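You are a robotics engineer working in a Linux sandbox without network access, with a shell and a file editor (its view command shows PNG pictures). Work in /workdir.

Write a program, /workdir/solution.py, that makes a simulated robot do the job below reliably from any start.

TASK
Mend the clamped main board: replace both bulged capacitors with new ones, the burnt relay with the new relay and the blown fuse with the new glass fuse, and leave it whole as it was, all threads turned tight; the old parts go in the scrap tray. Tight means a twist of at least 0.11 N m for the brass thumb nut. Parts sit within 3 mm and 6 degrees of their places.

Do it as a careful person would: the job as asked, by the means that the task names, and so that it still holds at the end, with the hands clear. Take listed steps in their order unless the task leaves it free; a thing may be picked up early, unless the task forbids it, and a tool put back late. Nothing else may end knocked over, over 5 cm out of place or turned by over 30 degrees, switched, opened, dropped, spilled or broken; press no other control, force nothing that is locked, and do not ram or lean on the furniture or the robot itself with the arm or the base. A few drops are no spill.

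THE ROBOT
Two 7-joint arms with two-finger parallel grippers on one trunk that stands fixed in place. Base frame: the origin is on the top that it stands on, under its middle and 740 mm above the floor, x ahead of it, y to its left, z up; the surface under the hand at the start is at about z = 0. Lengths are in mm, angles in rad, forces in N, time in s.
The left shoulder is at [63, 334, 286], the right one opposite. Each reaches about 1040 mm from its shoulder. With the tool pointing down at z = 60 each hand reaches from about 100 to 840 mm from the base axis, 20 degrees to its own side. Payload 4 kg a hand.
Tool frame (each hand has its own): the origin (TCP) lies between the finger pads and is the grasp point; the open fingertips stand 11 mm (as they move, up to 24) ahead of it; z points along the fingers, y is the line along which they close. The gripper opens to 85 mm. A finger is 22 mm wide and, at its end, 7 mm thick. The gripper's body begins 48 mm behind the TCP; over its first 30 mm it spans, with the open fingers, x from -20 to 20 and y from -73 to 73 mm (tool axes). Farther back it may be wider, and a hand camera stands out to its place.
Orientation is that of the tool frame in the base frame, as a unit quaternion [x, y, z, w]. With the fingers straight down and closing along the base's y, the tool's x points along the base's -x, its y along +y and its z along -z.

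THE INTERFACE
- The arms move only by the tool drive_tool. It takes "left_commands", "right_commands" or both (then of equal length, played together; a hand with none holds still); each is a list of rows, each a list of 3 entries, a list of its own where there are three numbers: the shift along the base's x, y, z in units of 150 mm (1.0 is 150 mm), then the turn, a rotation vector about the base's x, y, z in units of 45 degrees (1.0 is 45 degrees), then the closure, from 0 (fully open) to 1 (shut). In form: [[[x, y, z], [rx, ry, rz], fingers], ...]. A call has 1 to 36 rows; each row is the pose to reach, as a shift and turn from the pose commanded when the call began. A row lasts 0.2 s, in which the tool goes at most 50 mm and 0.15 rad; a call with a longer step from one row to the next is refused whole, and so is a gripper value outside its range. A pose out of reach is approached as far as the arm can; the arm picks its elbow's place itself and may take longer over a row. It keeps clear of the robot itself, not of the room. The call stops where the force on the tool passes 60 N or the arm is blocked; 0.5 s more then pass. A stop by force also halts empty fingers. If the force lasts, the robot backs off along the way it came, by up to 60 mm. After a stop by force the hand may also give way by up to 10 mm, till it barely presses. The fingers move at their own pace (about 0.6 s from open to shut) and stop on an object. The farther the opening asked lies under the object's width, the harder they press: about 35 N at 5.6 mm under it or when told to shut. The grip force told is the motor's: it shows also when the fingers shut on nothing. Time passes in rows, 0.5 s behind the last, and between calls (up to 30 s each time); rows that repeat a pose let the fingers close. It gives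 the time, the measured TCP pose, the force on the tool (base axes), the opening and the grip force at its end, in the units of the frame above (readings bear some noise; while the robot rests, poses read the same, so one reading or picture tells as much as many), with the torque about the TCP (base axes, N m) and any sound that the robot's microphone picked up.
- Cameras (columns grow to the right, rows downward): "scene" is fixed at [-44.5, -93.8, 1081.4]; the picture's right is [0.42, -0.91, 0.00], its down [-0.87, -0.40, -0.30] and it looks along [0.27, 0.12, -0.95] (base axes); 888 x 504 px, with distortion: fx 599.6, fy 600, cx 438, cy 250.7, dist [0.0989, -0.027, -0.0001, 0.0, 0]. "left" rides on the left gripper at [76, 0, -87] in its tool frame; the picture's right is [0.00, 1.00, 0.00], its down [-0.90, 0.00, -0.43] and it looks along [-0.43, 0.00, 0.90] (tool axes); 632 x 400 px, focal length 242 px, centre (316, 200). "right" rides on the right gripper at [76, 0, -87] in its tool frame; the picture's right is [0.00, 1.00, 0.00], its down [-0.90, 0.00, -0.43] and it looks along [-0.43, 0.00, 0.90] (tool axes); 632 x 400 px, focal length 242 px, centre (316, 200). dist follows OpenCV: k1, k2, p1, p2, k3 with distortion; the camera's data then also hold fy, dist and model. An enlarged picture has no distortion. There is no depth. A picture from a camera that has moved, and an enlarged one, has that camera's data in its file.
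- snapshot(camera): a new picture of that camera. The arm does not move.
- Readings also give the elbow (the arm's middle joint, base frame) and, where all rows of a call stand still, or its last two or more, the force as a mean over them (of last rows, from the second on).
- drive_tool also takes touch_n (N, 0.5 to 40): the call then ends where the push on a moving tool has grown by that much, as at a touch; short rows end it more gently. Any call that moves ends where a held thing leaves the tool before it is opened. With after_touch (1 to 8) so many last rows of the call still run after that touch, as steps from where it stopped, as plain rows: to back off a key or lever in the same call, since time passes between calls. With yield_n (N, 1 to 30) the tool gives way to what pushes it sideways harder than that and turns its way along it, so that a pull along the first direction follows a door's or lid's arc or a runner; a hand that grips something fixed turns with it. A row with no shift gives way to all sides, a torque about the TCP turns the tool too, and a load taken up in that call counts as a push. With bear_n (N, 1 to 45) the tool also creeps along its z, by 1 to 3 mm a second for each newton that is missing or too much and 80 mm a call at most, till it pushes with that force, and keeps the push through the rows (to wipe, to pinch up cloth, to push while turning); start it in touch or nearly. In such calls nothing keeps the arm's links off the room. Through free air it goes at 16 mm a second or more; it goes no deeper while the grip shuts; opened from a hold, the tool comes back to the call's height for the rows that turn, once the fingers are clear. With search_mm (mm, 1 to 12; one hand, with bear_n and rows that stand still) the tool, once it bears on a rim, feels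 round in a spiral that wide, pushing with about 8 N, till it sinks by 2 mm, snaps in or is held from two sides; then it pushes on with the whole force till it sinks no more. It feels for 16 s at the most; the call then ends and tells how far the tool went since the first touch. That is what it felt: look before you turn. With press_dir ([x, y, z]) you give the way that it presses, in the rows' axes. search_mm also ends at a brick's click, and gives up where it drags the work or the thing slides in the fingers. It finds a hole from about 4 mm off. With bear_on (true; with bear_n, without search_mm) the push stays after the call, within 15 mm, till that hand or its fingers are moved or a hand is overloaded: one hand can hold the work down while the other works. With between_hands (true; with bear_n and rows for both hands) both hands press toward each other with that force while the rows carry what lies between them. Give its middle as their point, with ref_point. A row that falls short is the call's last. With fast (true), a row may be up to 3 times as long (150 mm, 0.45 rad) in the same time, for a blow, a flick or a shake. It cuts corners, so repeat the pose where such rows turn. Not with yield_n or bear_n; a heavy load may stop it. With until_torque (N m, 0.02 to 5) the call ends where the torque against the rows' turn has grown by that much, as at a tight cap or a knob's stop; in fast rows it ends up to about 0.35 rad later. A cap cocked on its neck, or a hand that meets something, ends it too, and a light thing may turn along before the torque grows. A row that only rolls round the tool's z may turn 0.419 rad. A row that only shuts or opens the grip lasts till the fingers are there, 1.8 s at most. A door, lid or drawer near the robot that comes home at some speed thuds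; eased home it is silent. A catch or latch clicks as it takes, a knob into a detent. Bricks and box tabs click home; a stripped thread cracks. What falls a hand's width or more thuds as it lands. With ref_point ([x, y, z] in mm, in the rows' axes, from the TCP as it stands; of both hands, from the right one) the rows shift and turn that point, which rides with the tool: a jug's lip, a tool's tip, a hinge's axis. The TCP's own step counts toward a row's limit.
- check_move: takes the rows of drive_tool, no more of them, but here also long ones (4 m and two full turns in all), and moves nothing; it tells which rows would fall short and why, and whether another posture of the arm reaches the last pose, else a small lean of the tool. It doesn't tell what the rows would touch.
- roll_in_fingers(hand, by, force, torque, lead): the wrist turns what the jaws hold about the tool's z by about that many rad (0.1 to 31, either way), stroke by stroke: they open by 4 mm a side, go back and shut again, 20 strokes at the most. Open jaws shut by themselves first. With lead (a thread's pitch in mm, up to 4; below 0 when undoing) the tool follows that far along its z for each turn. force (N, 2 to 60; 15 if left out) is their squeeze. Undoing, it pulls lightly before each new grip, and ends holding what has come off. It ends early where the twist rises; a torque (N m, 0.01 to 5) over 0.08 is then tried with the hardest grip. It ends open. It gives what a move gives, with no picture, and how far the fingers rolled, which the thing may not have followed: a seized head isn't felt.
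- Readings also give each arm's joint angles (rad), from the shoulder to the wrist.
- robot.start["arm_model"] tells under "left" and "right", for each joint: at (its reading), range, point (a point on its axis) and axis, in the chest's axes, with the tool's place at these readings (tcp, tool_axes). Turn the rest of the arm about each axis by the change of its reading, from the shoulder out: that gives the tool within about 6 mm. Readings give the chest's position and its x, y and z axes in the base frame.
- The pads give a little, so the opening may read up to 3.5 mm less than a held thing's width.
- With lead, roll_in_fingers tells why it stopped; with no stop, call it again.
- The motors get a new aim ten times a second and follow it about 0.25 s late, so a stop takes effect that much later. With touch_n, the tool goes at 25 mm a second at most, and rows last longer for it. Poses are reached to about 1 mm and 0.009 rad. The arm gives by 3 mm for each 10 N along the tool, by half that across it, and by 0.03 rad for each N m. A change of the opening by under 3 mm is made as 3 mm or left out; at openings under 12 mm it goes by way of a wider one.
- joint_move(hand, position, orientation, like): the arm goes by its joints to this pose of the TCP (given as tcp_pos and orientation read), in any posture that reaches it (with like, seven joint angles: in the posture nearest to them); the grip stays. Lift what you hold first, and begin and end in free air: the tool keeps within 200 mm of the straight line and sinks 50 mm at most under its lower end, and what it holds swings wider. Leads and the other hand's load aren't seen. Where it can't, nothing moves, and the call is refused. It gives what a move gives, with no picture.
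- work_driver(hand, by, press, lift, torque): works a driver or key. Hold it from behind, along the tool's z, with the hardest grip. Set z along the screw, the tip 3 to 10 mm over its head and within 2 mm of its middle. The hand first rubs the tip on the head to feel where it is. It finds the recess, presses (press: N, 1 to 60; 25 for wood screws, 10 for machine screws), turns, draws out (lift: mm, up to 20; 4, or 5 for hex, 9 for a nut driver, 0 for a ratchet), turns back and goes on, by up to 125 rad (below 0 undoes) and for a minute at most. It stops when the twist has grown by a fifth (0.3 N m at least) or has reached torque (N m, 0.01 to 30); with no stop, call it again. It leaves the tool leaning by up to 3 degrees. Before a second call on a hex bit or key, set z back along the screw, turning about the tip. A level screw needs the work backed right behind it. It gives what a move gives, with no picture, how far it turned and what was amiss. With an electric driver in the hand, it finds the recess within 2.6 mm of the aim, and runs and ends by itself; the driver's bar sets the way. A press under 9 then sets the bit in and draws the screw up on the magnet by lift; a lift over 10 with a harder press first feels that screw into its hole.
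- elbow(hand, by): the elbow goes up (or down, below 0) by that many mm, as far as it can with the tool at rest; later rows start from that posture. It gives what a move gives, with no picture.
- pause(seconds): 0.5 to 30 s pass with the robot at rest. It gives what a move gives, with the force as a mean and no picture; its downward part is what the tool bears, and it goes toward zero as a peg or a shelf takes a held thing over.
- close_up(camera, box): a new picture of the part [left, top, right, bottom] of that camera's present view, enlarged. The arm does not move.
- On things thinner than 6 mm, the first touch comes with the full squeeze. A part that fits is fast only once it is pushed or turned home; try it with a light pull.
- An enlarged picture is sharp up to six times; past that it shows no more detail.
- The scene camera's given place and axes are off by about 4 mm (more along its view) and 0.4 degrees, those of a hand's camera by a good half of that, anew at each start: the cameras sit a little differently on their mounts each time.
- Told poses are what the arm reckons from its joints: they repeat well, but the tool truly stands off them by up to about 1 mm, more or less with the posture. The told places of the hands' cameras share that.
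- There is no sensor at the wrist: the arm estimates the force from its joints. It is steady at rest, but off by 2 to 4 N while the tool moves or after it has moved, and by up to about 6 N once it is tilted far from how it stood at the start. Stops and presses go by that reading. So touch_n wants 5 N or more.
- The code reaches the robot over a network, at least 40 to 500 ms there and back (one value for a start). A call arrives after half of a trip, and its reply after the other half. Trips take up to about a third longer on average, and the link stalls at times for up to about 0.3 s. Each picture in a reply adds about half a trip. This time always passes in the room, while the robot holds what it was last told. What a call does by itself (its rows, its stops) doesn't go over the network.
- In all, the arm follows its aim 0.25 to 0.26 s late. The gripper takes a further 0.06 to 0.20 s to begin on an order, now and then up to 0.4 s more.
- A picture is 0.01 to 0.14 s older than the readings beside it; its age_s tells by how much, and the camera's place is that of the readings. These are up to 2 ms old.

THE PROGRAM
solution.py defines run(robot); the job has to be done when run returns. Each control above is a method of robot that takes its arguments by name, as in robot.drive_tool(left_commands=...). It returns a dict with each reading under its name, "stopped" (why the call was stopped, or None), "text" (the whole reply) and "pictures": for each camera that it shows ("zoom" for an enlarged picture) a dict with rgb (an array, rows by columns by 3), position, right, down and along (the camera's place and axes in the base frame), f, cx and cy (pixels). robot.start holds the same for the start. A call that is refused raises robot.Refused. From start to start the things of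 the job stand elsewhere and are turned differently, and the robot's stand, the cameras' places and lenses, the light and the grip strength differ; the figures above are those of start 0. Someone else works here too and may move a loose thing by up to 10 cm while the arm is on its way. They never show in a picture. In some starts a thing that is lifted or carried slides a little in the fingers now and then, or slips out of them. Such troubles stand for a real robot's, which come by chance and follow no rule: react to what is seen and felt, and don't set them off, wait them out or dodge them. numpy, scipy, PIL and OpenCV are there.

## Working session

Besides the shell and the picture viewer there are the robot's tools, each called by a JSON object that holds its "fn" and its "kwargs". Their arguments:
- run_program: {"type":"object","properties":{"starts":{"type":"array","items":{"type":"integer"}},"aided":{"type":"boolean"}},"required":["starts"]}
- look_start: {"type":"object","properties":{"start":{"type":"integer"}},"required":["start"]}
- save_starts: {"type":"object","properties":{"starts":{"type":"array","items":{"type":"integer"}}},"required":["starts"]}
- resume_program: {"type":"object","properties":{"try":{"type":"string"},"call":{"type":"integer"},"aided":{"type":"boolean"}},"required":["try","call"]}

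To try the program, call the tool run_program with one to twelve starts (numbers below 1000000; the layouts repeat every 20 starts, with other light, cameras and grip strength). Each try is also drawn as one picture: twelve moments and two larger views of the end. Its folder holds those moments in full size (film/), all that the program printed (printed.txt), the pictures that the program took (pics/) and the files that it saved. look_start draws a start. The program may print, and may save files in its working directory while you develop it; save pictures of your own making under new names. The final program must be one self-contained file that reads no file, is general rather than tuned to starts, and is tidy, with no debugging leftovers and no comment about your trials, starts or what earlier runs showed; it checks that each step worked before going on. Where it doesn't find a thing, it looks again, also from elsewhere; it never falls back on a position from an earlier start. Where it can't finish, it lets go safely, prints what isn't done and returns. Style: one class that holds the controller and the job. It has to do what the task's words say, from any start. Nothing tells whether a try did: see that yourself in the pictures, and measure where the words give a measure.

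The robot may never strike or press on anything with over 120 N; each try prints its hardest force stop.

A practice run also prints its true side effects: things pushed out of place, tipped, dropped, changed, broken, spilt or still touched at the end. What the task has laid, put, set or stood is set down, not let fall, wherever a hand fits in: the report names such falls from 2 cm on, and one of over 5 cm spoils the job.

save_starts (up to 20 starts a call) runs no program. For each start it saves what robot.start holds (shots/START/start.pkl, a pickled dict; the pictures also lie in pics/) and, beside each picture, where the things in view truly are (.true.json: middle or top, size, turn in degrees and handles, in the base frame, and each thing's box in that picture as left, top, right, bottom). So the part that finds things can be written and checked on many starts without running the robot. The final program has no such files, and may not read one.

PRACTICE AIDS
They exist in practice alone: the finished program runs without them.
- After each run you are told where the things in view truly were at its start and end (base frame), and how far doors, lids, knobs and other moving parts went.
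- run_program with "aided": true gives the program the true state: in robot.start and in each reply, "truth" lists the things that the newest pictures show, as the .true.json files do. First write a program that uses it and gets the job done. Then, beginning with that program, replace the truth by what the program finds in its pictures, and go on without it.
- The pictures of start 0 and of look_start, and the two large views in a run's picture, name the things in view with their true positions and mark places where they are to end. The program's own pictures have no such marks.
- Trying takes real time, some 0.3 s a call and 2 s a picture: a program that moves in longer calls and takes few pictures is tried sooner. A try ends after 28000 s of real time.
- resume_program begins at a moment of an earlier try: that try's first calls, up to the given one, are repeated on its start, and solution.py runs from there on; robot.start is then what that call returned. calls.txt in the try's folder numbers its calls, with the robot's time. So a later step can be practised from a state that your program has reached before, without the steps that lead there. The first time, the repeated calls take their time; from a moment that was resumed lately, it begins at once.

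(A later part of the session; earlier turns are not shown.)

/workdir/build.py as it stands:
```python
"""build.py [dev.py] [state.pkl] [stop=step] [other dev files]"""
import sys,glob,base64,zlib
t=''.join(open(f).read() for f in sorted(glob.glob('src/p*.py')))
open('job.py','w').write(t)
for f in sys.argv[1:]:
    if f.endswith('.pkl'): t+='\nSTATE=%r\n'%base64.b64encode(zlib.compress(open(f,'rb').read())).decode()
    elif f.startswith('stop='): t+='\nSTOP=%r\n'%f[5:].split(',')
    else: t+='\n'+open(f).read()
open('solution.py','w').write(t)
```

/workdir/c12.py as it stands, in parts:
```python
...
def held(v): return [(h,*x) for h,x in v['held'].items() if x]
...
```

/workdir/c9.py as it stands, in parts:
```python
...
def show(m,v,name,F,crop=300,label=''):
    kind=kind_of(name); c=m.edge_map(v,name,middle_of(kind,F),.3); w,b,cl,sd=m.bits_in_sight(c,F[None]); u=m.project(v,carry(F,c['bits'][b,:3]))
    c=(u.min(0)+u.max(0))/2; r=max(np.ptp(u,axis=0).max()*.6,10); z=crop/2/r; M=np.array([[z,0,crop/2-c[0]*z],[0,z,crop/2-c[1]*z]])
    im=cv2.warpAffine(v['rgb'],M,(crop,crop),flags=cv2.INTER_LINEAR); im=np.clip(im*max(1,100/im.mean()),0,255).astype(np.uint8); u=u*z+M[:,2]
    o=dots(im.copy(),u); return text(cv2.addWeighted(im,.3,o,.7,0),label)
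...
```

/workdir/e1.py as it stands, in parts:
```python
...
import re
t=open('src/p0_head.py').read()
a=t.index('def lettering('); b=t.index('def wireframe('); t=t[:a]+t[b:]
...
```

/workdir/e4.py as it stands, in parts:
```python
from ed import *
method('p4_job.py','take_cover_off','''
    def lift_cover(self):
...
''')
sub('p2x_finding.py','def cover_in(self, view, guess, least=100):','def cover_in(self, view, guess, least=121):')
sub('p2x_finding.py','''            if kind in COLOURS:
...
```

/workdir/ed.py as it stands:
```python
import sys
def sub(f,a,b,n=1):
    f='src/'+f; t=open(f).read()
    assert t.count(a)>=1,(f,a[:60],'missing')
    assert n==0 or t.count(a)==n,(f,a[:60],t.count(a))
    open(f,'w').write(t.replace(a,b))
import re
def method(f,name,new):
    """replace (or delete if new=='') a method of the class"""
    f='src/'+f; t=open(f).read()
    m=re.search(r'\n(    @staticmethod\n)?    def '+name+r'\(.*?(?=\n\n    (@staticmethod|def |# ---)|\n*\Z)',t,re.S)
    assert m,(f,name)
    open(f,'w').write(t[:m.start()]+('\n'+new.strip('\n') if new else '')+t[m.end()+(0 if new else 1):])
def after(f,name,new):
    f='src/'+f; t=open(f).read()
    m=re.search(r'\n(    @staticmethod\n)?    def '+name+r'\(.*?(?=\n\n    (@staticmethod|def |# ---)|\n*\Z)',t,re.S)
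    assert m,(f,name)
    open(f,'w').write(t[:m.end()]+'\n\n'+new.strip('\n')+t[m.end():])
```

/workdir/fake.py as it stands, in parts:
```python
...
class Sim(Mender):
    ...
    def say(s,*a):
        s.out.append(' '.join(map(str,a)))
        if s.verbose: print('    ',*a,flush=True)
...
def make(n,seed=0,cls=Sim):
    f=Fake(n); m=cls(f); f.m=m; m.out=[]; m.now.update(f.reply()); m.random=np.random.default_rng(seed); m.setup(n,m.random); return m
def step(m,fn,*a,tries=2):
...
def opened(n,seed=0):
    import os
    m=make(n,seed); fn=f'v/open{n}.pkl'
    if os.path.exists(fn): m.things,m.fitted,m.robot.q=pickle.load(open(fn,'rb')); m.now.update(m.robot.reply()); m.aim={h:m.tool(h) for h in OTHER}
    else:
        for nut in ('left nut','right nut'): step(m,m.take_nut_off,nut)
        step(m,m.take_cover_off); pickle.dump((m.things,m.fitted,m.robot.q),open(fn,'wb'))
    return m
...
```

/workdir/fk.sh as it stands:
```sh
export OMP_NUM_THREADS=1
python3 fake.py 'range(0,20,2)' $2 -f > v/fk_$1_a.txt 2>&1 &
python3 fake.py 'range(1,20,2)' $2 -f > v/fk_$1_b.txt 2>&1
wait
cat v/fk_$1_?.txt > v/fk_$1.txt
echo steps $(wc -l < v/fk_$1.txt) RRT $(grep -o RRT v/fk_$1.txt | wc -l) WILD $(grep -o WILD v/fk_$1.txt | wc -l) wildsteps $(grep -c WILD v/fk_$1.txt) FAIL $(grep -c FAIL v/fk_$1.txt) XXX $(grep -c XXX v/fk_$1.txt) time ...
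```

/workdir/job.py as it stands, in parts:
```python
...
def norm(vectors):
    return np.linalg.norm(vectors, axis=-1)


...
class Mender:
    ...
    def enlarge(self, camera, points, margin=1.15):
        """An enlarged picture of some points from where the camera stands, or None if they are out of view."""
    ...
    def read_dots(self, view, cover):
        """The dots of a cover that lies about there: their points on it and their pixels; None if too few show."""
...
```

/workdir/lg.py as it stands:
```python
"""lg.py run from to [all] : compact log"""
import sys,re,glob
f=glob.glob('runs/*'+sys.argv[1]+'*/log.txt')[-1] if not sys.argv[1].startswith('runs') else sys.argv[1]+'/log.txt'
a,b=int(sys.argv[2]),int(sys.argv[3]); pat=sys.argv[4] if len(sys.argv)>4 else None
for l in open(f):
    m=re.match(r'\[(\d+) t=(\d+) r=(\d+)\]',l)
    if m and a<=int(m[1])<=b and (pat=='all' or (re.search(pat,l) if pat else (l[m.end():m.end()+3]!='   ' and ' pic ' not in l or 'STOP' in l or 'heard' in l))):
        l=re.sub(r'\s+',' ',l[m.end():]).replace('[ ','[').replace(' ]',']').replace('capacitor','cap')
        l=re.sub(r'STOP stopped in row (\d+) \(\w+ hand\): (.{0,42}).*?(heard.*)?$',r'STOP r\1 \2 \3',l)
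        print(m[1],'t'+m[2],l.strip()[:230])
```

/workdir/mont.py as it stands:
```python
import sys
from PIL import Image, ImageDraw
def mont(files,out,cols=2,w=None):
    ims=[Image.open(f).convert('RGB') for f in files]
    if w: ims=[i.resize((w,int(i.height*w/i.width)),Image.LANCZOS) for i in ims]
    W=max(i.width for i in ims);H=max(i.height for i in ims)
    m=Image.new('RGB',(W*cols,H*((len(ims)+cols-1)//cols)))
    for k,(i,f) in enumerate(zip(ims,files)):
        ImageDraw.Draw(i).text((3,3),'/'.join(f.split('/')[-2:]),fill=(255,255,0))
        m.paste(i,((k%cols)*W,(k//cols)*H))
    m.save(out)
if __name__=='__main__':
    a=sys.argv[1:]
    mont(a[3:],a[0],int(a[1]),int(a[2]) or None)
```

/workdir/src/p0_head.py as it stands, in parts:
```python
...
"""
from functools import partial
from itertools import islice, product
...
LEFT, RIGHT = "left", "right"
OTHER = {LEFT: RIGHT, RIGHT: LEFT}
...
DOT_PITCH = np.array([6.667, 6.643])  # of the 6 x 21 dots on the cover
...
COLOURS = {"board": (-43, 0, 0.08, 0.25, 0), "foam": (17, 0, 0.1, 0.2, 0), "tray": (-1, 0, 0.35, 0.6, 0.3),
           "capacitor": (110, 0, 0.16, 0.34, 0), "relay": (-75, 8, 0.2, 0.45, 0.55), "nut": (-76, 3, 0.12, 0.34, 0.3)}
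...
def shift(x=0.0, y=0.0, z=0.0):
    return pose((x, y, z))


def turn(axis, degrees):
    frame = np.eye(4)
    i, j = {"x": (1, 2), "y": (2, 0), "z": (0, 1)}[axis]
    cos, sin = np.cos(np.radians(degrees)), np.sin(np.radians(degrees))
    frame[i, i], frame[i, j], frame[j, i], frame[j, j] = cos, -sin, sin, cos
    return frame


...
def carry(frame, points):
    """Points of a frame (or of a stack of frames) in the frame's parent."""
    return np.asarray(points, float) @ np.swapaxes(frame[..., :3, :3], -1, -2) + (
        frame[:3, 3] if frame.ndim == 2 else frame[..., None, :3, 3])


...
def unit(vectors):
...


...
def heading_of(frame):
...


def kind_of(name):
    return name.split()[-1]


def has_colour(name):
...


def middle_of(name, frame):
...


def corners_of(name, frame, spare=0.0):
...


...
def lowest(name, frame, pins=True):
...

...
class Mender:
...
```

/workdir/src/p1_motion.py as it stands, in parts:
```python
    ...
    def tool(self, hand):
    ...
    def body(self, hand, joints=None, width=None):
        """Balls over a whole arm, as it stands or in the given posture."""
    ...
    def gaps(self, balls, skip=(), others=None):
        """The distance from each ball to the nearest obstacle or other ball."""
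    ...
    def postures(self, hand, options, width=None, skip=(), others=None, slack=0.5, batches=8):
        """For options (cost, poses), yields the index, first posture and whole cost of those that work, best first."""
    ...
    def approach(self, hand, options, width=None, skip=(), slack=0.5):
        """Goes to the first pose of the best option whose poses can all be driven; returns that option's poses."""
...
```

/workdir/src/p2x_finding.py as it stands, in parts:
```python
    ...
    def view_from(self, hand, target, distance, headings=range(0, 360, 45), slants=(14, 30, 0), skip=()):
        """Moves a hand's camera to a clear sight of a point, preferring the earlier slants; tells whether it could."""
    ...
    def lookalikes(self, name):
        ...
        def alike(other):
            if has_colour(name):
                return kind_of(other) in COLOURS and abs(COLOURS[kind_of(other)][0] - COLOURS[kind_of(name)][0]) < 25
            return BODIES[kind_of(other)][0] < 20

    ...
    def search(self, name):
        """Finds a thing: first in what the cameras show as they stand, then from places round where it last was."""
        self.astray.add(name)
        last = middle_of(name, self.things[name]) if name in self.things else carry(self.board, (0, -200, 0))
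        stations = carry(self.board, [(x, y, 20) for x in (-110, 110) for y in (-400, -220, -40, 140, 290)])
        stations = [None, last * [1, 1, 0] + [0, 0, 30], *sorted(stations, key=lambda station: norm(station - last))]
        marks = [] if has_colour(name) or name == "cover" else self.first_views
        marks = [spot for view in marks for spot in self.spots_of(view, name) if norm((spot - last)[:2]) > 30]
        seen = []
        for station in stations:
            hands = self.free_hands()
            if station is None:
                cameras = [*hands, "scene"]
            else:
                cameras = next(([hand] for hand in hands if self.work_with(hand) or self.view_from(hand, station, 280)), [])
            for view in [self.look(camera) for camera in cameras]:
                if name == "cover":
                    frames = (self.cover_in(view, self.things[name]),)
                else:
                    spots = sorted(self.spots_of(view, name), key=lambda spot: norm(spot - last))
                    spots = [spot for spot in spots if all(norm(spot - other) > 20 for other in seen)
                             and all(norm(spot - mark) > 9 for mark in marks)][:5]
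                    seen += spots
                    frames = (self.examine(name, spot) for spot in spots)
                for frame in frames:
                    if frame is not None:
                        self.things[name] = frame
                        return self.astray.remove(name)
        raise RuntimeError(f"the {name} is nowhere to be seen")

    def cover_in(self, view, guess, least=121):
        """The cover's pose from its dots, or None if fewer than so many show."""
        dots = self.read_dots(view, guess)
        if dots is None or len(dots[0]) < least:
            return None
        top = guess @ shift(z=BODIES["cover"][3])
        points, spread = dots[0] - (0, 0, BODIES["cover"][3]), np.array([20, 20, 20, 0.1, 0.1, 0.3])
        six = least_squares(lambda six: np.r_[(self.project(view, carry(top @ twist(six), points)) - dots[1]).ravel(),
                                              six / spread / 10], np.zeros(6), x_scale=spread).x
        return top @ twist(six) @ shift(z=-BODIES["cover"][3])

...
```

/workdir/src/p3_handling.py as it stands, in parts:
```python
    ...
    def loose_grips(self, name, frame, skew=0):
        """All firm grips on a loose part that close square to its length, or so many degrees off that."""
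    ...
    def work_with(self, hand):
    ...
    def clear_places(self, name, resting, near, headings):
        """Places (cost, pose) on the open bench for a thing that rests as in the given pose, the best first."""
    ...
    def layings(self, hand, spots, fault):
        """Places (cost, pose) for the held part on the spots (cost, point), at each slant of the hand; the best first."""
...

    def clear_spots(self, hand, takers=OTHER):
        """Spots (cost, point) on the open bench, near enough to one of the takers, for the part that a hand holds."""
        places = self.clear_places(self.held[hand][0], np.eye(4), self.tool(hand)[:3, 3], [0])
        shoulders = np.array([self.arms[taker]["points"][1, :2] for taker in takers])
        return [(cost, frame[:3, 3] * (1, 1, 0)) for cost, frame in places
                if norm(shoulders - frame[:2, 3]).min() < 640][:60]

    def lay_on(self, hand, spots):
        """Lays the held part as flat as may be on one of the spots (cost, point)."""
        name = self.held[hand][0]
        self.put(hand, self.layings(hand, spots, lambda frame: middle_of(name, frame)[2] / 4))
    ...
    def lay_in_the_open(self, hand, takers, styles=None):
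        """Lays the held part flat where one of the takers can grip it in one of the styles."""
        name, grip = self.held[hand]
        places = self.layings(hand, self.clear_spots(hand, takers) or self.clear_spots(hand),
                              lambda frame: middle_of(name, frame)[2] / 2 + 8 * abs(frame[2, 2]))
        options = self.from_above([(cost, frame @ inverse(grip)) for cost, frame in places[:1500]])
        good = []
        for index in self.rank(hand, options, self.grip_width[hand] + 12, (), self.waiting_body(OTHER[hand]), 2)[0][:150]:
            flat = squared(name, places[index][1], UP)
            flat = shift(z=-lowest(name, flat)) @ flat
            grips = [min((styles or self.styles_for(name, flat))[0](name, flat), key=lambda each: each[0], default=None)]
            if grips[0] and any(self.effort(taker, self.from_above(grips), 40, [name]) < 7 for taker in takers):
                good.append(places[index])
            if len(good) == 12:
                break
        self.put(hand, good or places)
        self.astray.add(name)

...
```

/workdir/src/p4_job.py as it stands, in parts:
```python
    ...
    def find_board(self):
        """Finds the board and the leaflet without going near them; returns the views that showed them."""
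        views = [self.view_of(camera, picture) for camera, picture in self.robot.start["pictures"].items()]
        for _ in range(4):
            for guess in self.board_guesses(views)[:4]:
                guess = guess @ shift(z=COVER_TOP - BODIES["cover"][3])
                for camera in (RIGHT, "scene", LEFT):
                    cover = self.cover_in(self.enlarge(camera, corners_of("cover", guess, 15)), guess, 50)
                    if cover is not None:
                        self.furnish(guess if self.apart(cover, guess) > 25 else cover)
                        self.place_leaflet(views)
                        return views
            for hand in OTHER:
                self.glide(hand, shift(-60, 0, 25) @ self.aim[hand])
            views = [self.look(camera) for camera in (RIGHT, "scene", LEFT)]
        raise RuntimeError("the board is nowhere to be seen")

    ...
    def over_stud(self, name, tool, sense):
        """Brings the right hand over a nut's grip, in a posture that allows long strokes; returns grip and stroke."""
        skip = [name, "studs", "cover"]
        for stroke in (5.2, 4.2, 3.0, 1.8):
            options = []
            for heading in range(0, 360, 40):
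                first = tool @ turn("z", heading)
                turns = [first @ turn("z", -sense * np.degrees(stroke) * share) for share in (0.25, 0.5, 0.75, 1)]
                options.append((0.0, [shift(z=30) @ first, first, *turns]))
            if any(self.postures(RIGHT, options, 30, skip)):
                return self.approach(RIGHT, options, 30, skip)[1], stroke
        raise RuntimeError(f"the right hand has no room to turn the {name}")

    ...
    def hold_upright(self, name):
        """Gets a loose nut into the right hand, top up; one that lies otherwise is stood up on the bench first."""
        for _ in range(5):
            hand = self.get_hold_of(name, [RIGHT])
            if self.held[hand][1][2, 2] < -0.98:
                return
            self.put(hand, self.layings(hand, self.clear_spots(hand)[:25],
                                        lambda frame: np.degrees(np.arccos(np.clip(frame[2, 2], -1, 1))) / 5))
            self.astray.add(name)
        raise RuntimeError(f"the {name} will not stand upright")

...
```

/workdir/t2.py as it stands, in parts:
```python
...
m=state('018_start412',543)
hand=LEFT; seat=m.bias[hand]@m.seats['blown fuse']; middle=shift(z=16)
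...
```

```bash
cd /workdir && cat > e.py <<'E'
from ed import *
sub('p2x_finding.py','return kind_of(other) in COLOURS and abs(','return has_colour(other) and abs(')
sub('p2x_finding.py','frames = (self.cover_in(view, self.things[name]),)','frames = (self.stray_cover(view),)')
sub('p2x_finding.py','def cover_in(self, view, guess, least=121):','def cover_in(self, view, guess, least):')
after('p2x_finding.py','cover_in','''
    def stray_cover(self, view):
        """The cover's pose at whatever height it lies near its last place; None unless all its rows of dots show."""
        last = self.things["cover"]
        for height in (0, 30):
            rough = self.cover_in(view, shift(*last[:2, 3], height) @ turn("z", heading_of(last)), 30)
            if rough is not None:
                view = self.enlarge(view["camera"], corners_of("cover", rough, 25))
                dots = self.read_dots(view, rough)
                whole = dots and (np.ptp(dots[0][:, :2], axis=0) > DOT_PITCH * (4.5, 19.5)).all()
                return self.cover_in(view, rough, 70) if whole else None
        return None
''')
sub('p4_job.py','''            if any(self.postures(RIGHT, options, 30, skip)):
                return self.approach(RIGHT, options, 30, skip)[1], stroke
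''','''            with suppress(NoWay):
                return self.approach(RIGHT, options, 30, skip)[1], stroke
''')
sub('p0_head.py','from functools import partial','from contextlib import suppress\nfrom functools import partial')
sub('p4_job.py','self.layings(hand, self.clear_spots(hand)[:25],','self.layings(hand, self.clear_spots(hand, [hand])[::2],')
E
PYTHONPATH=. python3 e.py && python3 build.py && cat > fn.py <<'E'
from fake import *
class S(Sim):
    def put(s,hand,places):
        n=s.held[hand][0]; Mender.put(s,hand,places); F=s.things[n]; a=np.degrees(np.arccos(F[2,2])); mid=middle_of(n,F)
        ax=unit(F[:3,2]*(1,1,0)+1e-6); hd=np.degrees(np.arctan2(ax[1],ax[0]))
        s.things[n]=rest(mid,0 if a<33 else 180 if a>135 else 90,hd); s.say(hand[0]+'put%.0f'%a,mid[:2].round())
def rest(p,tilt,hd):
    F=turn('z',hd)@turn('y',tilt)@shift(z=-7); F=shift(p[0],p[1],0)@F; return shift(z=-lowest('nut',F))@F
rng=np.random.default_rng(int(sys.argv[1]))
for k in range(22):
    n=int(rng.integers(20)); m=make(n,k,S); B=m.board
    while True:
        p=carry(B,(rng.uniform(-150,200),rng.uniform(-400,300),10))
        if m.gaps(np.r_[p,14][None],['bench'],np.vstack([m.body(h)[:2] for h in OTHER]))[0]>0 and p[0]>60: break
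    t=rng.choice([0,90,180],p=[.1,.45,.45]); m.things['left nut']=rest(p,t,rng.uniform(0,360)); m.fitted.discard('left nut')
    for h in OTHER: m.rest(h)
    print(n,p[:2].round(),t,step(m,m.hold_upright,'left nut'),flush=True)
E
export OMP_NUM_THREADS=1; (timeout 500 python3 fn.py 1 > v/fn1.txt 2>&1 &  timeout 500 python3 fn.py 2 > v/fn2.txt 2>&1; wait); cat v/fn1.txt v/fn2.txt | cut -c1-200
```

```text
9 [ 372. -152.] 90 Rg70 rput30 [ 360. -360.] Rg0 30/3
10 [100. 157.] 90 RRT Rg90 rput30 [140. 210.] RRT Rg0 41/5
9 [ 87. -88.] 90 Rg86 rput46 [ 210. -330.] Rg54 rput4 [ 210. -360.] Rg20 rput0 [ 270. -360.] Rg0 82/10
15 [303. -74.] 90 Rg70 rput30 [ 270. -320.] Rg20 rput0 [ 270. -320.] Rg0 51/5
14 [479.  -9.] 90 Rg90 rput30 [ 160. -120.] Rg0 38/4
19 [ 461. -292.] 90 Rg70 rput30 [ 430. -280.] Rg0 34/3
7 [348. -38.] 180 RRT Rg160 rput120 [ 400. -180.] Rg70 rput10 [ 400. -270.] Rg0 57/5
1 [192. 304.] 180 Rg140 rput110 [160. 190.] Rg70 rput10 [ 190. -230.] Rg20 rput0 [ 250. -230.] Rg0 85/9
17 [169. 279.] 180 Rg125 rput85 [160. 260.] RRT Rg90 rput30 [160. 230.] RRT Rg0 72/9
3 [ 255. -128.] 0 Rg0 13/1
5 [ 432. -173.] 90 Rg70 rput30 [ 370. -360.] Rg0 32/2
14 [193. -32.] 180 XXX Rg140 rput80 [ 220. -390.] Rg90 rput90 [ 250. -420.] Rg90 rput50 [ 250. -420.] Rg90 rput50 [ 250. -420.] Rg90 rput50 [ 250. -420.] FAIL(the left nut will not stand upright) Rg90
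11 [ 99. 151.] 180 Rg140 rput100 [ 140. -100.] RRT RRT WILD WILD WILD Rg35 RRT RRT RRT WILD WILD rput5 [ 140. -100.] RRT Rg0 85/22
/workdir/fn.py:4: RuntimeWarning: invalid value encountered in arccos
  n=s.held[hand][0]; Mender.put(s,hand,places); F=s.things[n]; a=np.degrees(np.arccos(F[2,2])); mid=middle_of(n,F)
11 [176. 218.] 90 XXX Rg90 rput30 [ 170. -400.] Rg40 rput0 [ 170. -400.] Rg40 rput0 [ 170. -400.] Rg40 rput0 [ 170. -400.] Rg40 rput0 [ 170. -400.] FAIL(the left nut will not stand upright) Rg40 rput0
6 [ 279. -316.] 90 Rg90 rput30 [ 310. -340.] Rg0 35/3
1 [177. 173.] 90 Rg50 rput10 [160. 160.] RRT Rg0 42/4
10 [241. 237.] 180 Rg140 rput100 [170. 240.] Rg90 rput50 [140. 210.] Rg90 rput50 [140. 210.] Rg90 rput50 [140. 210.] Rg90 rput50 [140. 210.] FAIL(the left nut will not stand upright) Rg90 rput50 [140.
13 [159. 327.] 90 Rg90 rput90 [170. 270.] Rg90 rput30 [140. 270.] RRT Rg20 rput0 [170. 270.] Rg0 82/12
6 [230. 214.] 180 Rg160 rput100 [190. 290.] Rg90 rput30 [190. 290.] RRT Rg0 67/9
1 [ 178. -128.] 90 Rg70 rput10 [ 160. -230.] Rg20 rputnan [ 190. -230.] Rg50 rputnan [ 190. -230.] Rg50 rput10 [ 190. -230.] Rg20 rput0 [ 250. -230.] FAIL(the left nut will not stand upright) Rg0 118/
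14 [411. 184.] 180 Rg160 rput100 [190. 240.] RRT Rg90 rput30 [190. 240.] RRT Rg0 62/10
6 [461. 163.] 90 Rg90 rput30 [ 490. -340.] Rg0 40/4
16 [194. 200.] 0 Rg0 16/1
5 [ 159. -178.] 180 XXX Rg125 rput85 [ 160. -240.] Rg130 rput90 [ 160. -210.] Rg110 rput70 [ 160. -180.] Rg110 rput70 [ 160. -150.] Rg110 rput70 [ 160. -150.] FAIL(the left nut will not stand upright)
5 [452. 173.] 90 RRT Rg90 rput50 [160. 150.] Rg90 rput50 [160. 150.] Rg70 rput10 [160. 210.] RRT Rg0 85/12
/workdir/fn.py:4: RuntimeWarning: invalid value encountered in arccos
  n=s.held[hand][0]; Mender.put(s,hand,places); F=s.things[n]; a=np.degrees(np.arccos(F[2,2])); mid=middle_of(n,F)
3 [ 128. -247.] 90 RRT Rg35 rput5 [ 200. -280.] Rg20 rput0 [ 230. -400.] Rg20 rput0 [ 230. -400.] Rg20 rput0 [ 230. -400.] Rg20 rput0 [ 230. -400.] FAIL(the left nut will not stand upright) Rg20 rput0
10 [243. 255.] 180 Rg125 rput85 [230. 240.] RRT Rg70 rput10 [140. 240.] Rg0 75/10
13 [ 166. -300.] 0 Rg40 rput0 [ 200. -330.] Rg20 rput0 [ 230. -330.] Rg20 rputnan [ 230. -330.] Rg50 rputnan [ 230. -330.] Rg50 rput10 [ 230. -330.] FAIL(the left nut will not stand upright) Rg20 rput
11 [225. 362.] 180 RRT Rg125 rput85 [140. 260.] Rg90 rput50 [170. 260.] RRT Rg70 rput20 [170. 290.] RRT Rg0 92/14
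9 [ 100. -243.] 180 XXX Rg140 rput100 [ 240. -360.] Rg110 rput70 [ 240. -360.] Rg110 rput70 [ 240. -360.] Rg110 rput70 [ 240. -360.] Rg110 rput70 [ 240. -360.] FAIL(the left nut will not stand upright
1 [ 432. -200.] 90 Rg70 rput30 [ 430. -230.] Rg0 35/3
0 [418. 155.] 180 RRT Rg160 rput100 [140. 240.] RRT Rg90 rput50 [200. 240.] RRT WILD Rg35 rput5 [140. 210.] Rg0 96/14
3 [ 105. -113.] 180 Rg160 rput100 [ 350. -370.] Rg90 rput30 [ 350. -370.] Rg0 62/6
10 [  94. -162.] 0 Rg20 rput0 [ 410. -360.] Rg0 38/3
10 [ 246. -147.] 0 Rg0 13/1
2 [113. -12.] 90 XXX FAIL(no hand can get at the left nut) FAIL(no hand can get at the left nut) 0/5
0 [ 111. -224.] 180 XXX Rg125 rput85 [ 200. -360.] Rg90 rput90 [ 200. -360.] Rg90 rput90 [ 200. -360.] Rg90 rput90 [ 200. -360.] Rg90 rput90 [ 200. -360.] FAIL(the left nut will not stand upright) Rg9
5 [ 162. -241.] 90 Rg110 rput70 [ 160. -240.] Rg110 rput70 [ 160. -180.] RRT RRT RRT Rg35 RRT rput5 [ 160. -150.] Rg20 rput0 [ 160. -150.] Rg0 99/19
19 [443. 236.] 0 Rg0 18/1
18 [ 355. -210.] 90 Rg90 rput50 [ 400. -230.] Rg70 rput10 [ 400. -320.] Rg0 59/5
0 [246. 193.] 180 XXX RRT Rg160 rput100 [140. 240.] Rg90 rput50 [200. 240.] Rg90 rput50 [200. 240.] Rg90 rput50 [200. 240.] Rg90 rput50 [200. 240.] FAIL(the left nut will not stand upright) Rg90 rput5
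7 [ 479. -189.] 180 RRT Rg140 rput100 [ 430. -180.] Rg70 rput10 [ 400. -270.] Rg0 71/4
2 [107.  64.] 90 Rg90 rput30 [ 180. -370.] Rg40 rput0 [ 180. -370.] Rg40 rput0 [ 180. -370.] Rg40 rput0 [ 180. -370.] Rg40 rputnan [ 180. -370.] FAIL(the left nut will not stand upright) Rg50 rputnan 
14 [141. 265.] 180 XXX Rg125 rput85 [160. 240.] Rg90 rput50 [160. 240.] Rg90 rput50 [160. 240.] Rg90 rput50 [160. 240.] Rg90 rput50 [160. 240.] FAIL(the left nut will not stand upright) Rg90 rput50 [1
```

```bash
cd /workdir && cat > e.py <<'E'
from ed import *
method('p3_handling.py','clear_spots','''
    def clear_spots(self, hand, takers=OTHER):
        """Spots (cost, point) on the open bench for the part that a hand holds, in easy reach of one of the takers."""
        places = self.clear_places(self.held[hand][0], np.eye(4), self.tool(hand)[:3, 3], [0])
        points = np.array([frame[:3, 3] for _, frame in places]) * (1, 1, 0)
        reaches = np.array([norm(points[:, :2] - self.arms[taker]["points"][1, :2]) for taker in takers])
        costs = np.array([cost for cost, _ in places]) + (np.abs(reaches - 440).min(axis=0) / 100) ** 2
        costs += self.random.exponential(0.4, len(costs))
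        return [(costs[index], points[index]) for index in np.argsort(costs)[:60]]
''')
sub('p3_handling.py','self.clear_spots(hand, takers) or self.clear_spots(hand),','self.clear_spots(hand, takers),')
E
PYTHONPATH=. python3 e.py && python3 build.py && sed -i 's/np.arccos(F\[2,2\])/np.arccos(min(1,F[2,2]))/' fn.py
export OMP_NUM_THREADS=1; (timeout 500 python3 fn.py 1 > v/fn1.txt 2>&1 &  timeout 500 python3 fn.py 2 > v/fn2.txt 2>&1; wait); cat v/fn1.txt v/fn2.txt | cut -c1-170
```

```text
9 [ 372. -152.] 90 Rg70 rput30 [ 450. -510.] Rg0 33/3
10 [100. 157.] 90 RRT Rg90 rput30 [140. 240.] RRT Rg0 39/5
9 [ 87. -88.] 90 Rg86 rput46 [ 390. -360.] Rg70 rput10 [ 420. -450.] Rg0 62/6
15 [303. -74.] 90 Rg70 rput30 [ 480. -410.] Rg0 31/3
14 [479.  -9.] 90 Rg90 rput30 [ 550. -420.] RRT Rg0 45/5
19 [ 461. -292.] 90 Rg70 rput30 [ 430. -310.] Rg0 35/3
7 [348. -38.] 180 RRT Rg160 rput120 [ 430. -180.] Rg70 rput10 [ 460. -300.] Rg0 55/5
1 [192. 304.] 180 Rg140 rput110 [160. 190.] Rg90 rput60 [160.  70.] Rg70 rput10 [160. 190.] RRT Rg0 83/11
17 [169. 279.] 180 Rg125 rput85 [160. 170.] RRT Rg90 rput40 [160. 170.] Rg90 rput30 [160. 260.] Rg0 97/11
3 [ 255. -128.] 0 Rg0 13/1
5 [ 432. -173.] 90 Rg70 rput30 [ 460. -390.] Rg0 32/3
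14 [193. -32.] 180 Rg140 rput80 [160. 210.] RRT Rg50 rput0 [160. -60.] Rg0 64/8
11 [ 99. 151.] 180 XXX Rg140 rput100 [140. 230.] RRT Rg90 rput60 [140. 230.] RRT Rg90 rput50 [140. 260.] RRT Rg90 rput60 [140. 230.] Rg90 rput50 [140. 260.] FAIL(the left
11 [176. 218.] 90 Rg90 rput30 [ 410. -460.] Rg0 50/5
6 [ 279. -316.] 90 Rg90 rput30 [ 460. -370.] Rg0 41/4
1 [177. 173.] 90 Rg50 rput10 [160. 190.] RRT Rg0 44/3
10 [241. 237.] 180 Rg140 rput100 [140. 180.] Rg70 rput20 [140. 210.] RRT Rg0 66/7
13 [159. 327.] 90 Rg90 rput90 [140. 210.] Rg90 rput30 [140. 240.] Rg0 63/8
6 [230. 214.] 180 Rg160 rput100 [160. 230.] Rg90 rput30 [160. 230.] Rg0 66/8
1 [ 178. -128.] 90 Rg70 rput10 [ 370. -320.] Rg0 38/3
14 [411. 184.] 180 Rg160 rput100 [190. 240.] RRT Rg90 rput30 [160. 210.] Rg0 65/7
6 [461. 163.] 90 Rg90 rput30 [ 520. -370.] Rg0 40/4
16 [194. 200.] 0 Rg0 16/1
5 [ 159. -178.] 180 Rg125 rput85 [ 430. -390.] Rg70 rput10 [ 460. -450.] Rg0 58/6
5 [452. 173.] 90 RRT Rg90 rput50 [160. 150.] Rg70 rput20 [190. 210.] RRT Rg0 64/8
3 [ 128. -247.] 90 RRT Rg35 rput5 [ 470. -310.] Rg0 45/3
10 [243. 255.] 180 Rg125 rput85 [200. 240.] RRT Rg70 rput20 [140. 210.] RRT Rg0 73/10
13 [ 166. -300.] 0 Rg40 rput0 [ 470. -360.] Rg0 36/3
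11 [225. 362.] 180 RRT Rg125 rput85 [140. 260.] Rg90 rput50 [140. 170.] RRT Rg90 rput30 [ 380. -460.] Rg0 94/14
9 [ 100. -243.] 180 Rg140 rput100 [ 450. -450.] Rg90 rput30 [ 420. -510.] RRT Rg0 61/5
1 [ 432. -200.] 90 Rg70 rput30 [ 490. -260.] Rg0 36/3
0 [418. 155.] 180 RRT Rg160 rput100 [140. 240.] Rg90 rput50 [140. 210.] Rg90 rput50 [140. 210.] Rg90 rput50 [140. 210.] Rg90 rput50 [140. 180.] FAIL(the left nut will not
3 [ 105. -113.] 180 Rg160 rput100 [ 410. -400.] Rg90 rput30 [ 410. -430.] Rg0 66/5
10 [  94. -162.] 0 Rg20 rput0 [ 500. -420.] Rg0 39/3
10 [ 246. -147.] 0 Rg0 13/1
2 [113. -12.] 90 XXX FAIL(no hand can get at the left nut) FAIL(no hand can get at the left nut) 0/4
0 [ 111. -224.] 180 Rg125 rput85 [ 440. -480.] Rg90 rput50 [ 440. -450.] Rg90 rput30 [ 380. -480.] Rg0 75/7
5 [ 162. -241.] 90 Rg110 rput70 [ 430. -450.] Rg90 rput30 [ 430. -450.] Rg0 60/5
19 [443. 236.] 0 Rg0 18/1
18 [ 355. -210.] 90 Rg90 rput50 [ 430. -230.] Rg70 rput10 [ 490. -290.] Rg0 58/5
0 [246. 193.] 180 RRT Rg160 rput110 [140. 210.] RRT Rg50 rput0 [140. 210.] Rg0 57/9
7 [ 479. -189.] 180 RRT Rg140 rput100 [ 430. -180.] RRT Rg70 rput30 [ 430. -180.] Rg0 70/6
2 [107.  64.] 90 Rg90 rput30 [ 420. -370.] Rg0 48/3
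14 [141. 265.] 180 XXX Rg125 rput85 [160. 150.] Rg90 rput50 [160.  90.] Rg90 rput50 [160. 120.] Rg90 rput50 [160. 120.] Rg90 rput50 [160.  90.] FAIL(the left nut will not
```

```bash
cd /workdir && cat > e.py <<'E'
from ed import *
sub('p3_handling.py','def clear_spots(self, hand, takers=OTHER):','def clear_spots(self, hand, takers=OTHER, choice=slice(60)):')
sub('p3_handling.py','np.argsort(costs)[:60]]','np.argsort(costs)[choice]]')
sub('p4_job.py','self.clear_spots(hand, [hand])[::2],','self.clear_spots(hand, [hand], slice(0, 150, 4)),')
E
PYTHONPATH=. python3 e.py && python3 build.py
export OMP_NUM_THREADS=1; (timeout 500 python3 fn.py 1 > v/fn1.txt 2>&1 &  timeout 500 python3 fn.py 2 > v/fn2.txt 2>&1; wait); cat v/fn1.txt v/fn2.txt | awk '{n=gsub(/rput/,"rput"); if (n>2 || /FAIL/ || /WILD/) print; t[n]++} END {for (k in t) print k, t[k]}' | cut -c1-190
```

```text
17 [169. 279.] 180 Rg125 rput85 [160. 170.] RRT Rg90 rput40 [160. 170.] Rg90 rput30 [160. 260.] Rg0 97/13
11 [ 99. 151.] 180 Rg140 rput100 [140. 230.] RRT Rg90 rput60 [170. 290.] RRT Rg90 rput60 [140. 200.] RRT Rg90 rput50 [140. 140.] RRT Rg90 rput30 [ 380. -430.] FAIL(the left nut will not stan
10 [241. 237.] 180 Rg140 rput110 [170. 210.] RRT WILD WILD WILD Rg50 RRT rput0 [170. 210.] RRT Rg0 80/15
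13 [159. 327.] 90 Rg90 rput90 [140. 210.] Rg90 rput40 [140. 210.] RRT Rg50 rput0 [170. 210.] RRT Rg0 88/12
11 [225. 362.] 180 XXX RRT Rg125 rput95 [140. 230.] Rg90 rput60 [140. 230.] Rg90 rput60 [140. 230.] Rg90 rput60 [140. 140.] RRT WILD WILD Rg90 rput40 [140. 260.] FAIL(the left nut will not s
0 [418. 155.] 180 RRT Rg160 rput110 [140. 210.] RRT Rg90 rput40 [140. 210.] RRT Rg90 rput30 [140. 240.] RRT Rg0 83/19
2 [113. -12.] 90 XXX FAIL(no hand can get at the left nut) FAIL(no hand can get at the left nut) 0/4
0 [ 111. -224.] 180 XXX Rg125 rput85 [ 440. -480.] Rg90 rput50 [ 440. -510.] Rg90 rput50 [ 440. -480.] Rg90 rput50 [ 440. -480.] Rg90 rput50 [ 440. -480.] FAIL(the left nut will not stand up
14 [141. 265.] 180 XXX Rg125 rput85 [160. 150.] Rg90 rput50 [160.  90.] Rg90 rput50 [160. 120.] Rg90 rput50 [160. 120.] Rg90 rput50 [160.  90.] FAIL(the left nut will not stand upright) Rg90
0 5
1 15
2 17
3 3
5 1
10 3
```

```bash
cd /workdir && timeout 579 bash fk.sh n3 1;  grep -E 'WILD|FAIL' v/fk_n3.txt | cut -c1-220; grep -c put v/fk_n3.txt v/fk_n2.txt; grep -E 'put.*put' v/fk_n3.txt
```

```text
steps 160 RRT 73 WILD 6 wildsteps 6 FAIL 0 XXX 0 time 6712 455
0 second [  67. -343.] middl Rg90 Lg0 RRT WILD view l [-73. -87. 126.] 63/5
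4 second [ -33. -329.] right Rg70 put [-100. -180.] RRT Lg90 Rg0 RRT WILD view r [-73.  87. 126.] 89/8
1 second [ 182. -208.] left  Rg90 RRT WILD Lg0 view l [-73. -87. 126.] 65/5
5 new re [-130.    9.] burnt Rg90 Lg0 RRT WILD 54/5
9 new re [-108.   -6.] burnt Rg90 put [290. 240.] RRT WILD Lg90 Rg0 105/8
17 second [ 185. -154.] right Rg90 RRT WILD Lg0 view l [-103.  -48.  126.] 64/5
v/fk_n3.txt:18
v/fk_n2.txt:18
```

```bash
cd /workdir && cat > e.py <<'E'
from ed import *
method('p3_handling.py','nut_grips','''
    def nut_grips(self, name, frame, skew):
        """Grips on a fallen nut, best from its top and with the camera on that side, where it lets the hand tilt."""
        top = frame[:3, 2]
        return [(cost + np.degrees(np.arccos(np.clip(-tool[:3, 2] @ top, -1, 1))) / 8 + 4 * (tool[:3, 0] @ top < 0), tool)
                for cost, tool in self.loose_grips(name, frame, skew)]
''')
E
PYTHONPATH=. python3 e.py && python3 build.py
export OMP_NUM_THREADS=1; (timeout 500 python3 fn.py 1 > v/fn1.txt 2>&1 &  timeout 500 python3 fn.py 2 > v/fn2.txt 2>&1; wait); cat v/fn1.txt v/fn2.txt | awk '{n=gsub(/rput/,"rput"); if (n>2 || /FAIL/ || /WILD/) print; t[n]++} END {for (k in t) print k, t[k]}' | cut -c1-190; cat v/fn?.txt | grep -o 'rput[0-9]*' | sort | uniq -c | tr '\n' ' '
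```

```text
17 [169. 279.] 180 Rg140 rput90 [160. 170.] Rg90 rput40 [160. 170.] Rg90 rput40 [160. 200.] RRT Rg90 rput30 [160. 230.] RRT Rg0 115/18
14 [193. -32.] 180 Rg140 rput80 [160. 210.] RRT WILD Rg50 rput0 [160. -60.] Rg0 68/8
5 [ 159. -178.] 180 Rg140 rput80 [ 430. -510.] Rg110 rput50 [ 460. -510.] RRT Rg110 rput50 [ 430. -480.] RRT Rg90 rput30 [ 460. -480.] Rg0 104/11
2 [113. -12.] 90 XXX FAIL(no hand can get at the left nut) FAIL(no hand can get at the left nut) 0/4
0 [ 111. -224.] 180 Rg140 rput80 [ 350. -510.] RRT Rg110 rput50 [ 380. -510.] RRT Rg110 rput50 [ 380. -480.] Rg90 rput30 [ 350. -480.] Rg0 110/14
0 [246. 193.] 180 Rg160 rput100 [140. 240.] RRT Rg110 rput60 [170. 210.] RRT Rg50 RRT rput0 [140. 210.] RRT Rg0 99/18
14 [141. 265.] 180 Rg140 rput90 [190. 210.] Rg90 rput40 [160. 120.] Rg90 rput40 [160.  90.] Rg90 rput30 [160. 210.] RRT Rg0 109/16
0 5
1 16
2 18
3 1
4 4
      9 rput0      13 rput10       7 rput100       1 rput110       1 rput120      17 rput30       5 rput40       1 rput46       4 rput50       2 rput60       4 rput80       7 rput90 
```

```bash
cd /workdir && python3 build.py dev.py runs/020_start457/state_178.pkl stop=find_bulged
```

```text
(no output)
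```

{"fn": "resume_program", "kwargs": {"try": "020_start457", "call": 178}}

```text
start 457: the program ran to its end; ended at 605 s after 49 calls; force stops 0; side effects: none; picture: runs/023_start457/film.png
truly, at the start (base frame, mm): shield cover middle [290.0, 80.0, 60.0], turned -90.0 degrees; filter capacitor middle [156.0, 39.0, 11.0], turned 135.0 degrees; filter capacitor middle [478.0, -73.0, 11.0], turned 29.0 degrees; relay middle [295.0, -223.0, 7.0], turned 172.0 degrees; glass fuse middle [244.0, -180.0, 31.0], turned -90.0 degrees; brass thumb nut middle [290.0, 169.0, 90.0], turned -90.0 degrees; brass thumb nut middle [290.0, -9.0, 90.0], turned -90.0 degrees; blown fuse middle [241.0, 80.0, 46.0], turned -90.0 degrees; scrap top [420.0, 330.0, 4.0], turned -90.0 degrees; main board leaflet middle [619.0, 35.0, 133.0], turned -90.0 degrees; scrap tray middle [420.0, 330.0, 14.0], turned -90.0 degrees; six-pole ring middle [335.0, 520.0, 21.0], turned -90.0 degrees; lock ring middle [480.0, 515.0, 6.0], turned -90.0 degrees; four-pole ring middle [255.0, 520.0, 21.0], turned -90.0 degrees; purity ring middle [335.0, 590.0, 21.0], turned -90.0 degrees; magnet sleeve middle [480.0, 590.0, 15.0], turned -90.0 degrees
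truly, at the end (base frame, mm): shield cover middle [400.0, -370.0, 24.0], turned -90.0 degrees; filter capacitor middle [156.0, 39.0, 11.0], turned 135.0 degrees; filter capacitor middle [290.0, 98.0, 52.0], turned -90.0 degrees; filter capacitor middle [478.0, -73.0, 11.0], turned 29.0 degrees; relay middle [295.0, -223.0, 7.0], turned 172.0 degrees; glass fuse middle [244.0, -180.0, 31.0], turned -90.0 degrees; brass thumb nut middle [161.0, 171.0, 7.0], turned 149.0 degrees; brass thumb nut middle [160.0, -69.0, 7.0], turned -162.0 degrees; bulged capacitor middle [290.0, 134.0, 52.0], turned -90.0 degrees; bulged capacitor middle [290.0, 62.0, 52.0], turned -90.0 degrees; burnt relay middle [290.0, 26.0, 45.0], turned -90.0 degrees; blown fuse middle [241.0, 80.0, 46.0], turned -90.0 degrees; scrap top [420.0, 330.0, 4.0], turned -90.0 degrees; six-pole ring middle [335.0, 520.0, 21.0], turned -90.0 degrees; purity ring middle [335.0, 590.0, 21.0], turned -90.0 degrees; four-pole ring middle [255.0, 520.0, 21.0], turned -90.0 degrees
take_cover_off take_cover_o 1 the cover is nowhere to be seen.
Not done: find the bulged capacitors; put the first bulged c
calls 227 t 604.8 real 124
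```

```bash
cd /workdir && python3 lg.py 023_start457 178 227 'pic|FOUND|TROUBLE|glance|hold' | cut -c1-130 | tail -32; python3 mont.py v/a.png 3 500 $(ls runs/023_start457/v*stray*.png | head -6)
```

```text
179 t524 pic v044_search_take_cover_off
180 t524 pic v045_search_take_cover_off
181 t524 pic v046_search_take_cover_off
182 t524 pic v047_stray_cover_take_cover_off
184 t529 pic v048_search_take_cover_off
185 t529 pic v049_stray_cover_take_cover_off
187 t532 pic v050_search_take_cover_off
189 t535 pic v051_search_take_cover_off
192 t543 pic v052_search_take_cover_off
194 t546 pic v053_search_take_cover_off
196 t549 pic v054_search_take_cover_off
199 t556 pic v055_search_take_cover_off
201 t559 pic v056_search_take_cover_off
203 t562 pic v057_search_take_cover_off
205 t568 pic v058_search_take_cover_off
205 t568 TROUBLE RuntimeError('the cover is nowhere to be seen') take_cover_off/lift_cover/get_hold_of/pick_up/search/search
206 t568 pic v059_search_take_cover_off
207 t568 pic v060_search_take_cover_off
208 t568 pic v061_search_take_cover_off
210 t576 pic v062_search_take_cover_off
211 t576 pic v063_stray_cover_take_cover_off
211 t576 FOUND cover [291.3 -127.2 53.84] z [-0.08 -0.11 0.99] x [0.99 0.09 0.09]
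214 t584 pic v064_glance_take_cover_off
214 t584 glance cover [-0.36 -0.03 -0.61] [0.03 0.17 -0.] 0.48
219 t593 d r 4 take/pick_up [288.3 -129.9 89.8] F [0.2 -1.1 -2.2] Tz 0.06 op 52.0
221 t594 pic v065_measure_hold_take_cover_off
221 t594 hold cover mid [-0.61 0.18 23.8] d [-0.37 0.18 0.53] [-0.04 -0.05 0.06] 0.48
223 t599 pic v066_measure_hold_take_cover_off
223 t599 hold cover mid [-0.81 0.23 23.37] d [-0.2 0.04 -0.43] [-0.03 -0.06 -0.03] 0.48
```

View /workdir/v/a.png

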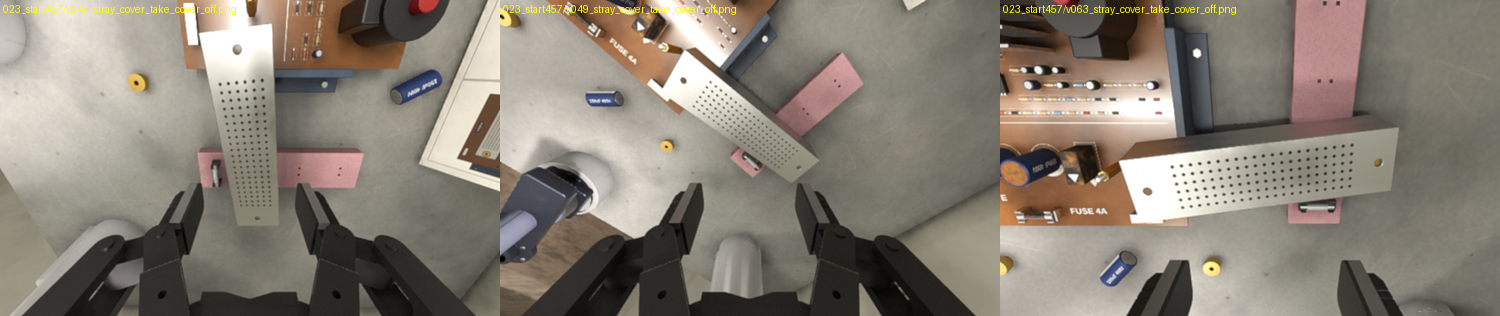

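```bash
cd /workdir && cat > e.py <<'E'
from ed import *
method('p2x_finding.py','stray_cover','''
    def stray_cover(self, view):
        """Takes a close look at the cover if a view shows it near its last place; its pose if all rows of dots show."""
        last = self.things["cover"]
        for height in (0, 30):
            rough = self.cover_in(view, shift(*last[:2, 3], height) @ turn("z", heading_of(last)), 30)
            if rough is not None:
                self.work_with(RIGHT)
                self.view_from(RIGHT, carry(rough, (0, 0, 48)), 200, heading_of(rough) + np.array([0, 180, 20, 200]))
                close = self.enlarge(RIGHT, corners_of("cover", rough, 15))
                dots = self.read_dots(close, rough)
                if dots and (np.ptp(dots[0][:, :2], axis=0) > DOT_PITCH * (4.5, 19.5)).all():
                    return self.cover_in(close, rough, 70)
        return None
''')
E
PYTHONPATH=. python3 e.py && python3 build.py dev.py runs/020_start457/state_178.pkl stop=find_bulged
```

```text
(no output)
```

{"fn": "resume_program", "kwargs": {"try": "020_start457", "call": 178}}

```text
start 457: the program ran to its end; ended at 558 s after 21 calls; force stops 0; side effects: none; picture: runs/024_start457/film.png
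truly, at the start (base frame, mm): shield cover middle [290.0, 80.0, 60.0], turned -90.0 degrees; filter capacitor middle [156.0, 39.0, 11.0], turned 135.0 degrees; filter capacitor middle [478.0, -73.0, 11.0], turned 29.0 degrees; relay middle [295.0, -223.0, 7.0], turned 172.0 degrees; glass fuse middle [244.0, -180.0, 31.0], turned -90.0 degrees; brass thumb nut middle [290.0, 169.0, 90.0], turned -90.0 degrees; brass thumb nut middle [290.0, -9.0, 90.0], turned -90.0 degrees; blown fuse middle [241.0, 80.0, 46.0], turned -90.0 degrees; scrap top [420.0, 330.0, 4.0], turned -90.0 degrees; main board leaflet middle [619.0, 35.0, 133.0], turned -90.0 degrees; scrap tray middle [420.0, 330.0, 14.0], turned -90.0 degrees; six-pole ring middle [335.0, 520.0, 21.0], turned -90.0 degrees; lock ring middle [480.0, 515.0, 6.0], turned -90.0 degrees; four-pole ring middle [255.0, 520.0, 21.0], turned -90.0 degrees; purity ring middle [335.0, 590.0, 21.0], turned -90.0 degrees; magnet sleeve middle [480.0, 590.0, 15.0], turned -90.0 degrees
truly, at the end (base frame, mm): shield cover middle [400.0, -370.0, 24.0], turned -90.0 degrees; filter capacitor middle [156.0, 39.0, 11.0], turned 135.0 degrees; filter capacitor middle [290.0, 98.0, 52.0], turned -90.0 degrees; filter capacitor middle [478.0, -73.0, 11.0], turned 29.0 degrees; relay middle [295.0, -223.0, 7.0], turned 172.0 degrees; glass fuse middle [244.0, -180.0, 31.0], turned -90.0 degrees; brass thumb nut middle [161.0, 171.0, 7.0], turned 149.0 degrees; brass thumb nut middle [160.0, -69.0, 7.0], turned -162.0 degrees; bulged capacitor middle [290.0, 134.0, 52.0], turned -90.0 degrees; bulged capacitor middle [290.0, 62.0, 52.0], turned -90.0 degrees; burnt relay middle [290.0, 26.0, 45.0], turned -90.0 degrees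; blown fuse middle [241.0, 80.0, 46.0], turned -90.0 degrees; scrap top [420.0, 330.0, 4.0], turned -90.0 degrees; six-pole ring middle [335.0, 520.0, 21.0], turned -90.0 degrees; purity ring middle [335.0, 590.0, 21.0], turned -90.0 degrees; four-pole ring middle [255.0, 520.0, 21.0], turned -90.0 degrees
Not done: find the bulged capacitors; put the first bulged c
calls 199 t 557.8 real 41
```

```bash
cd /workdir && python3 build.py dev.py && df -h /workdir | tail -1
```

```text
/dev/vda        252G  9.4G   72G  12% /
```

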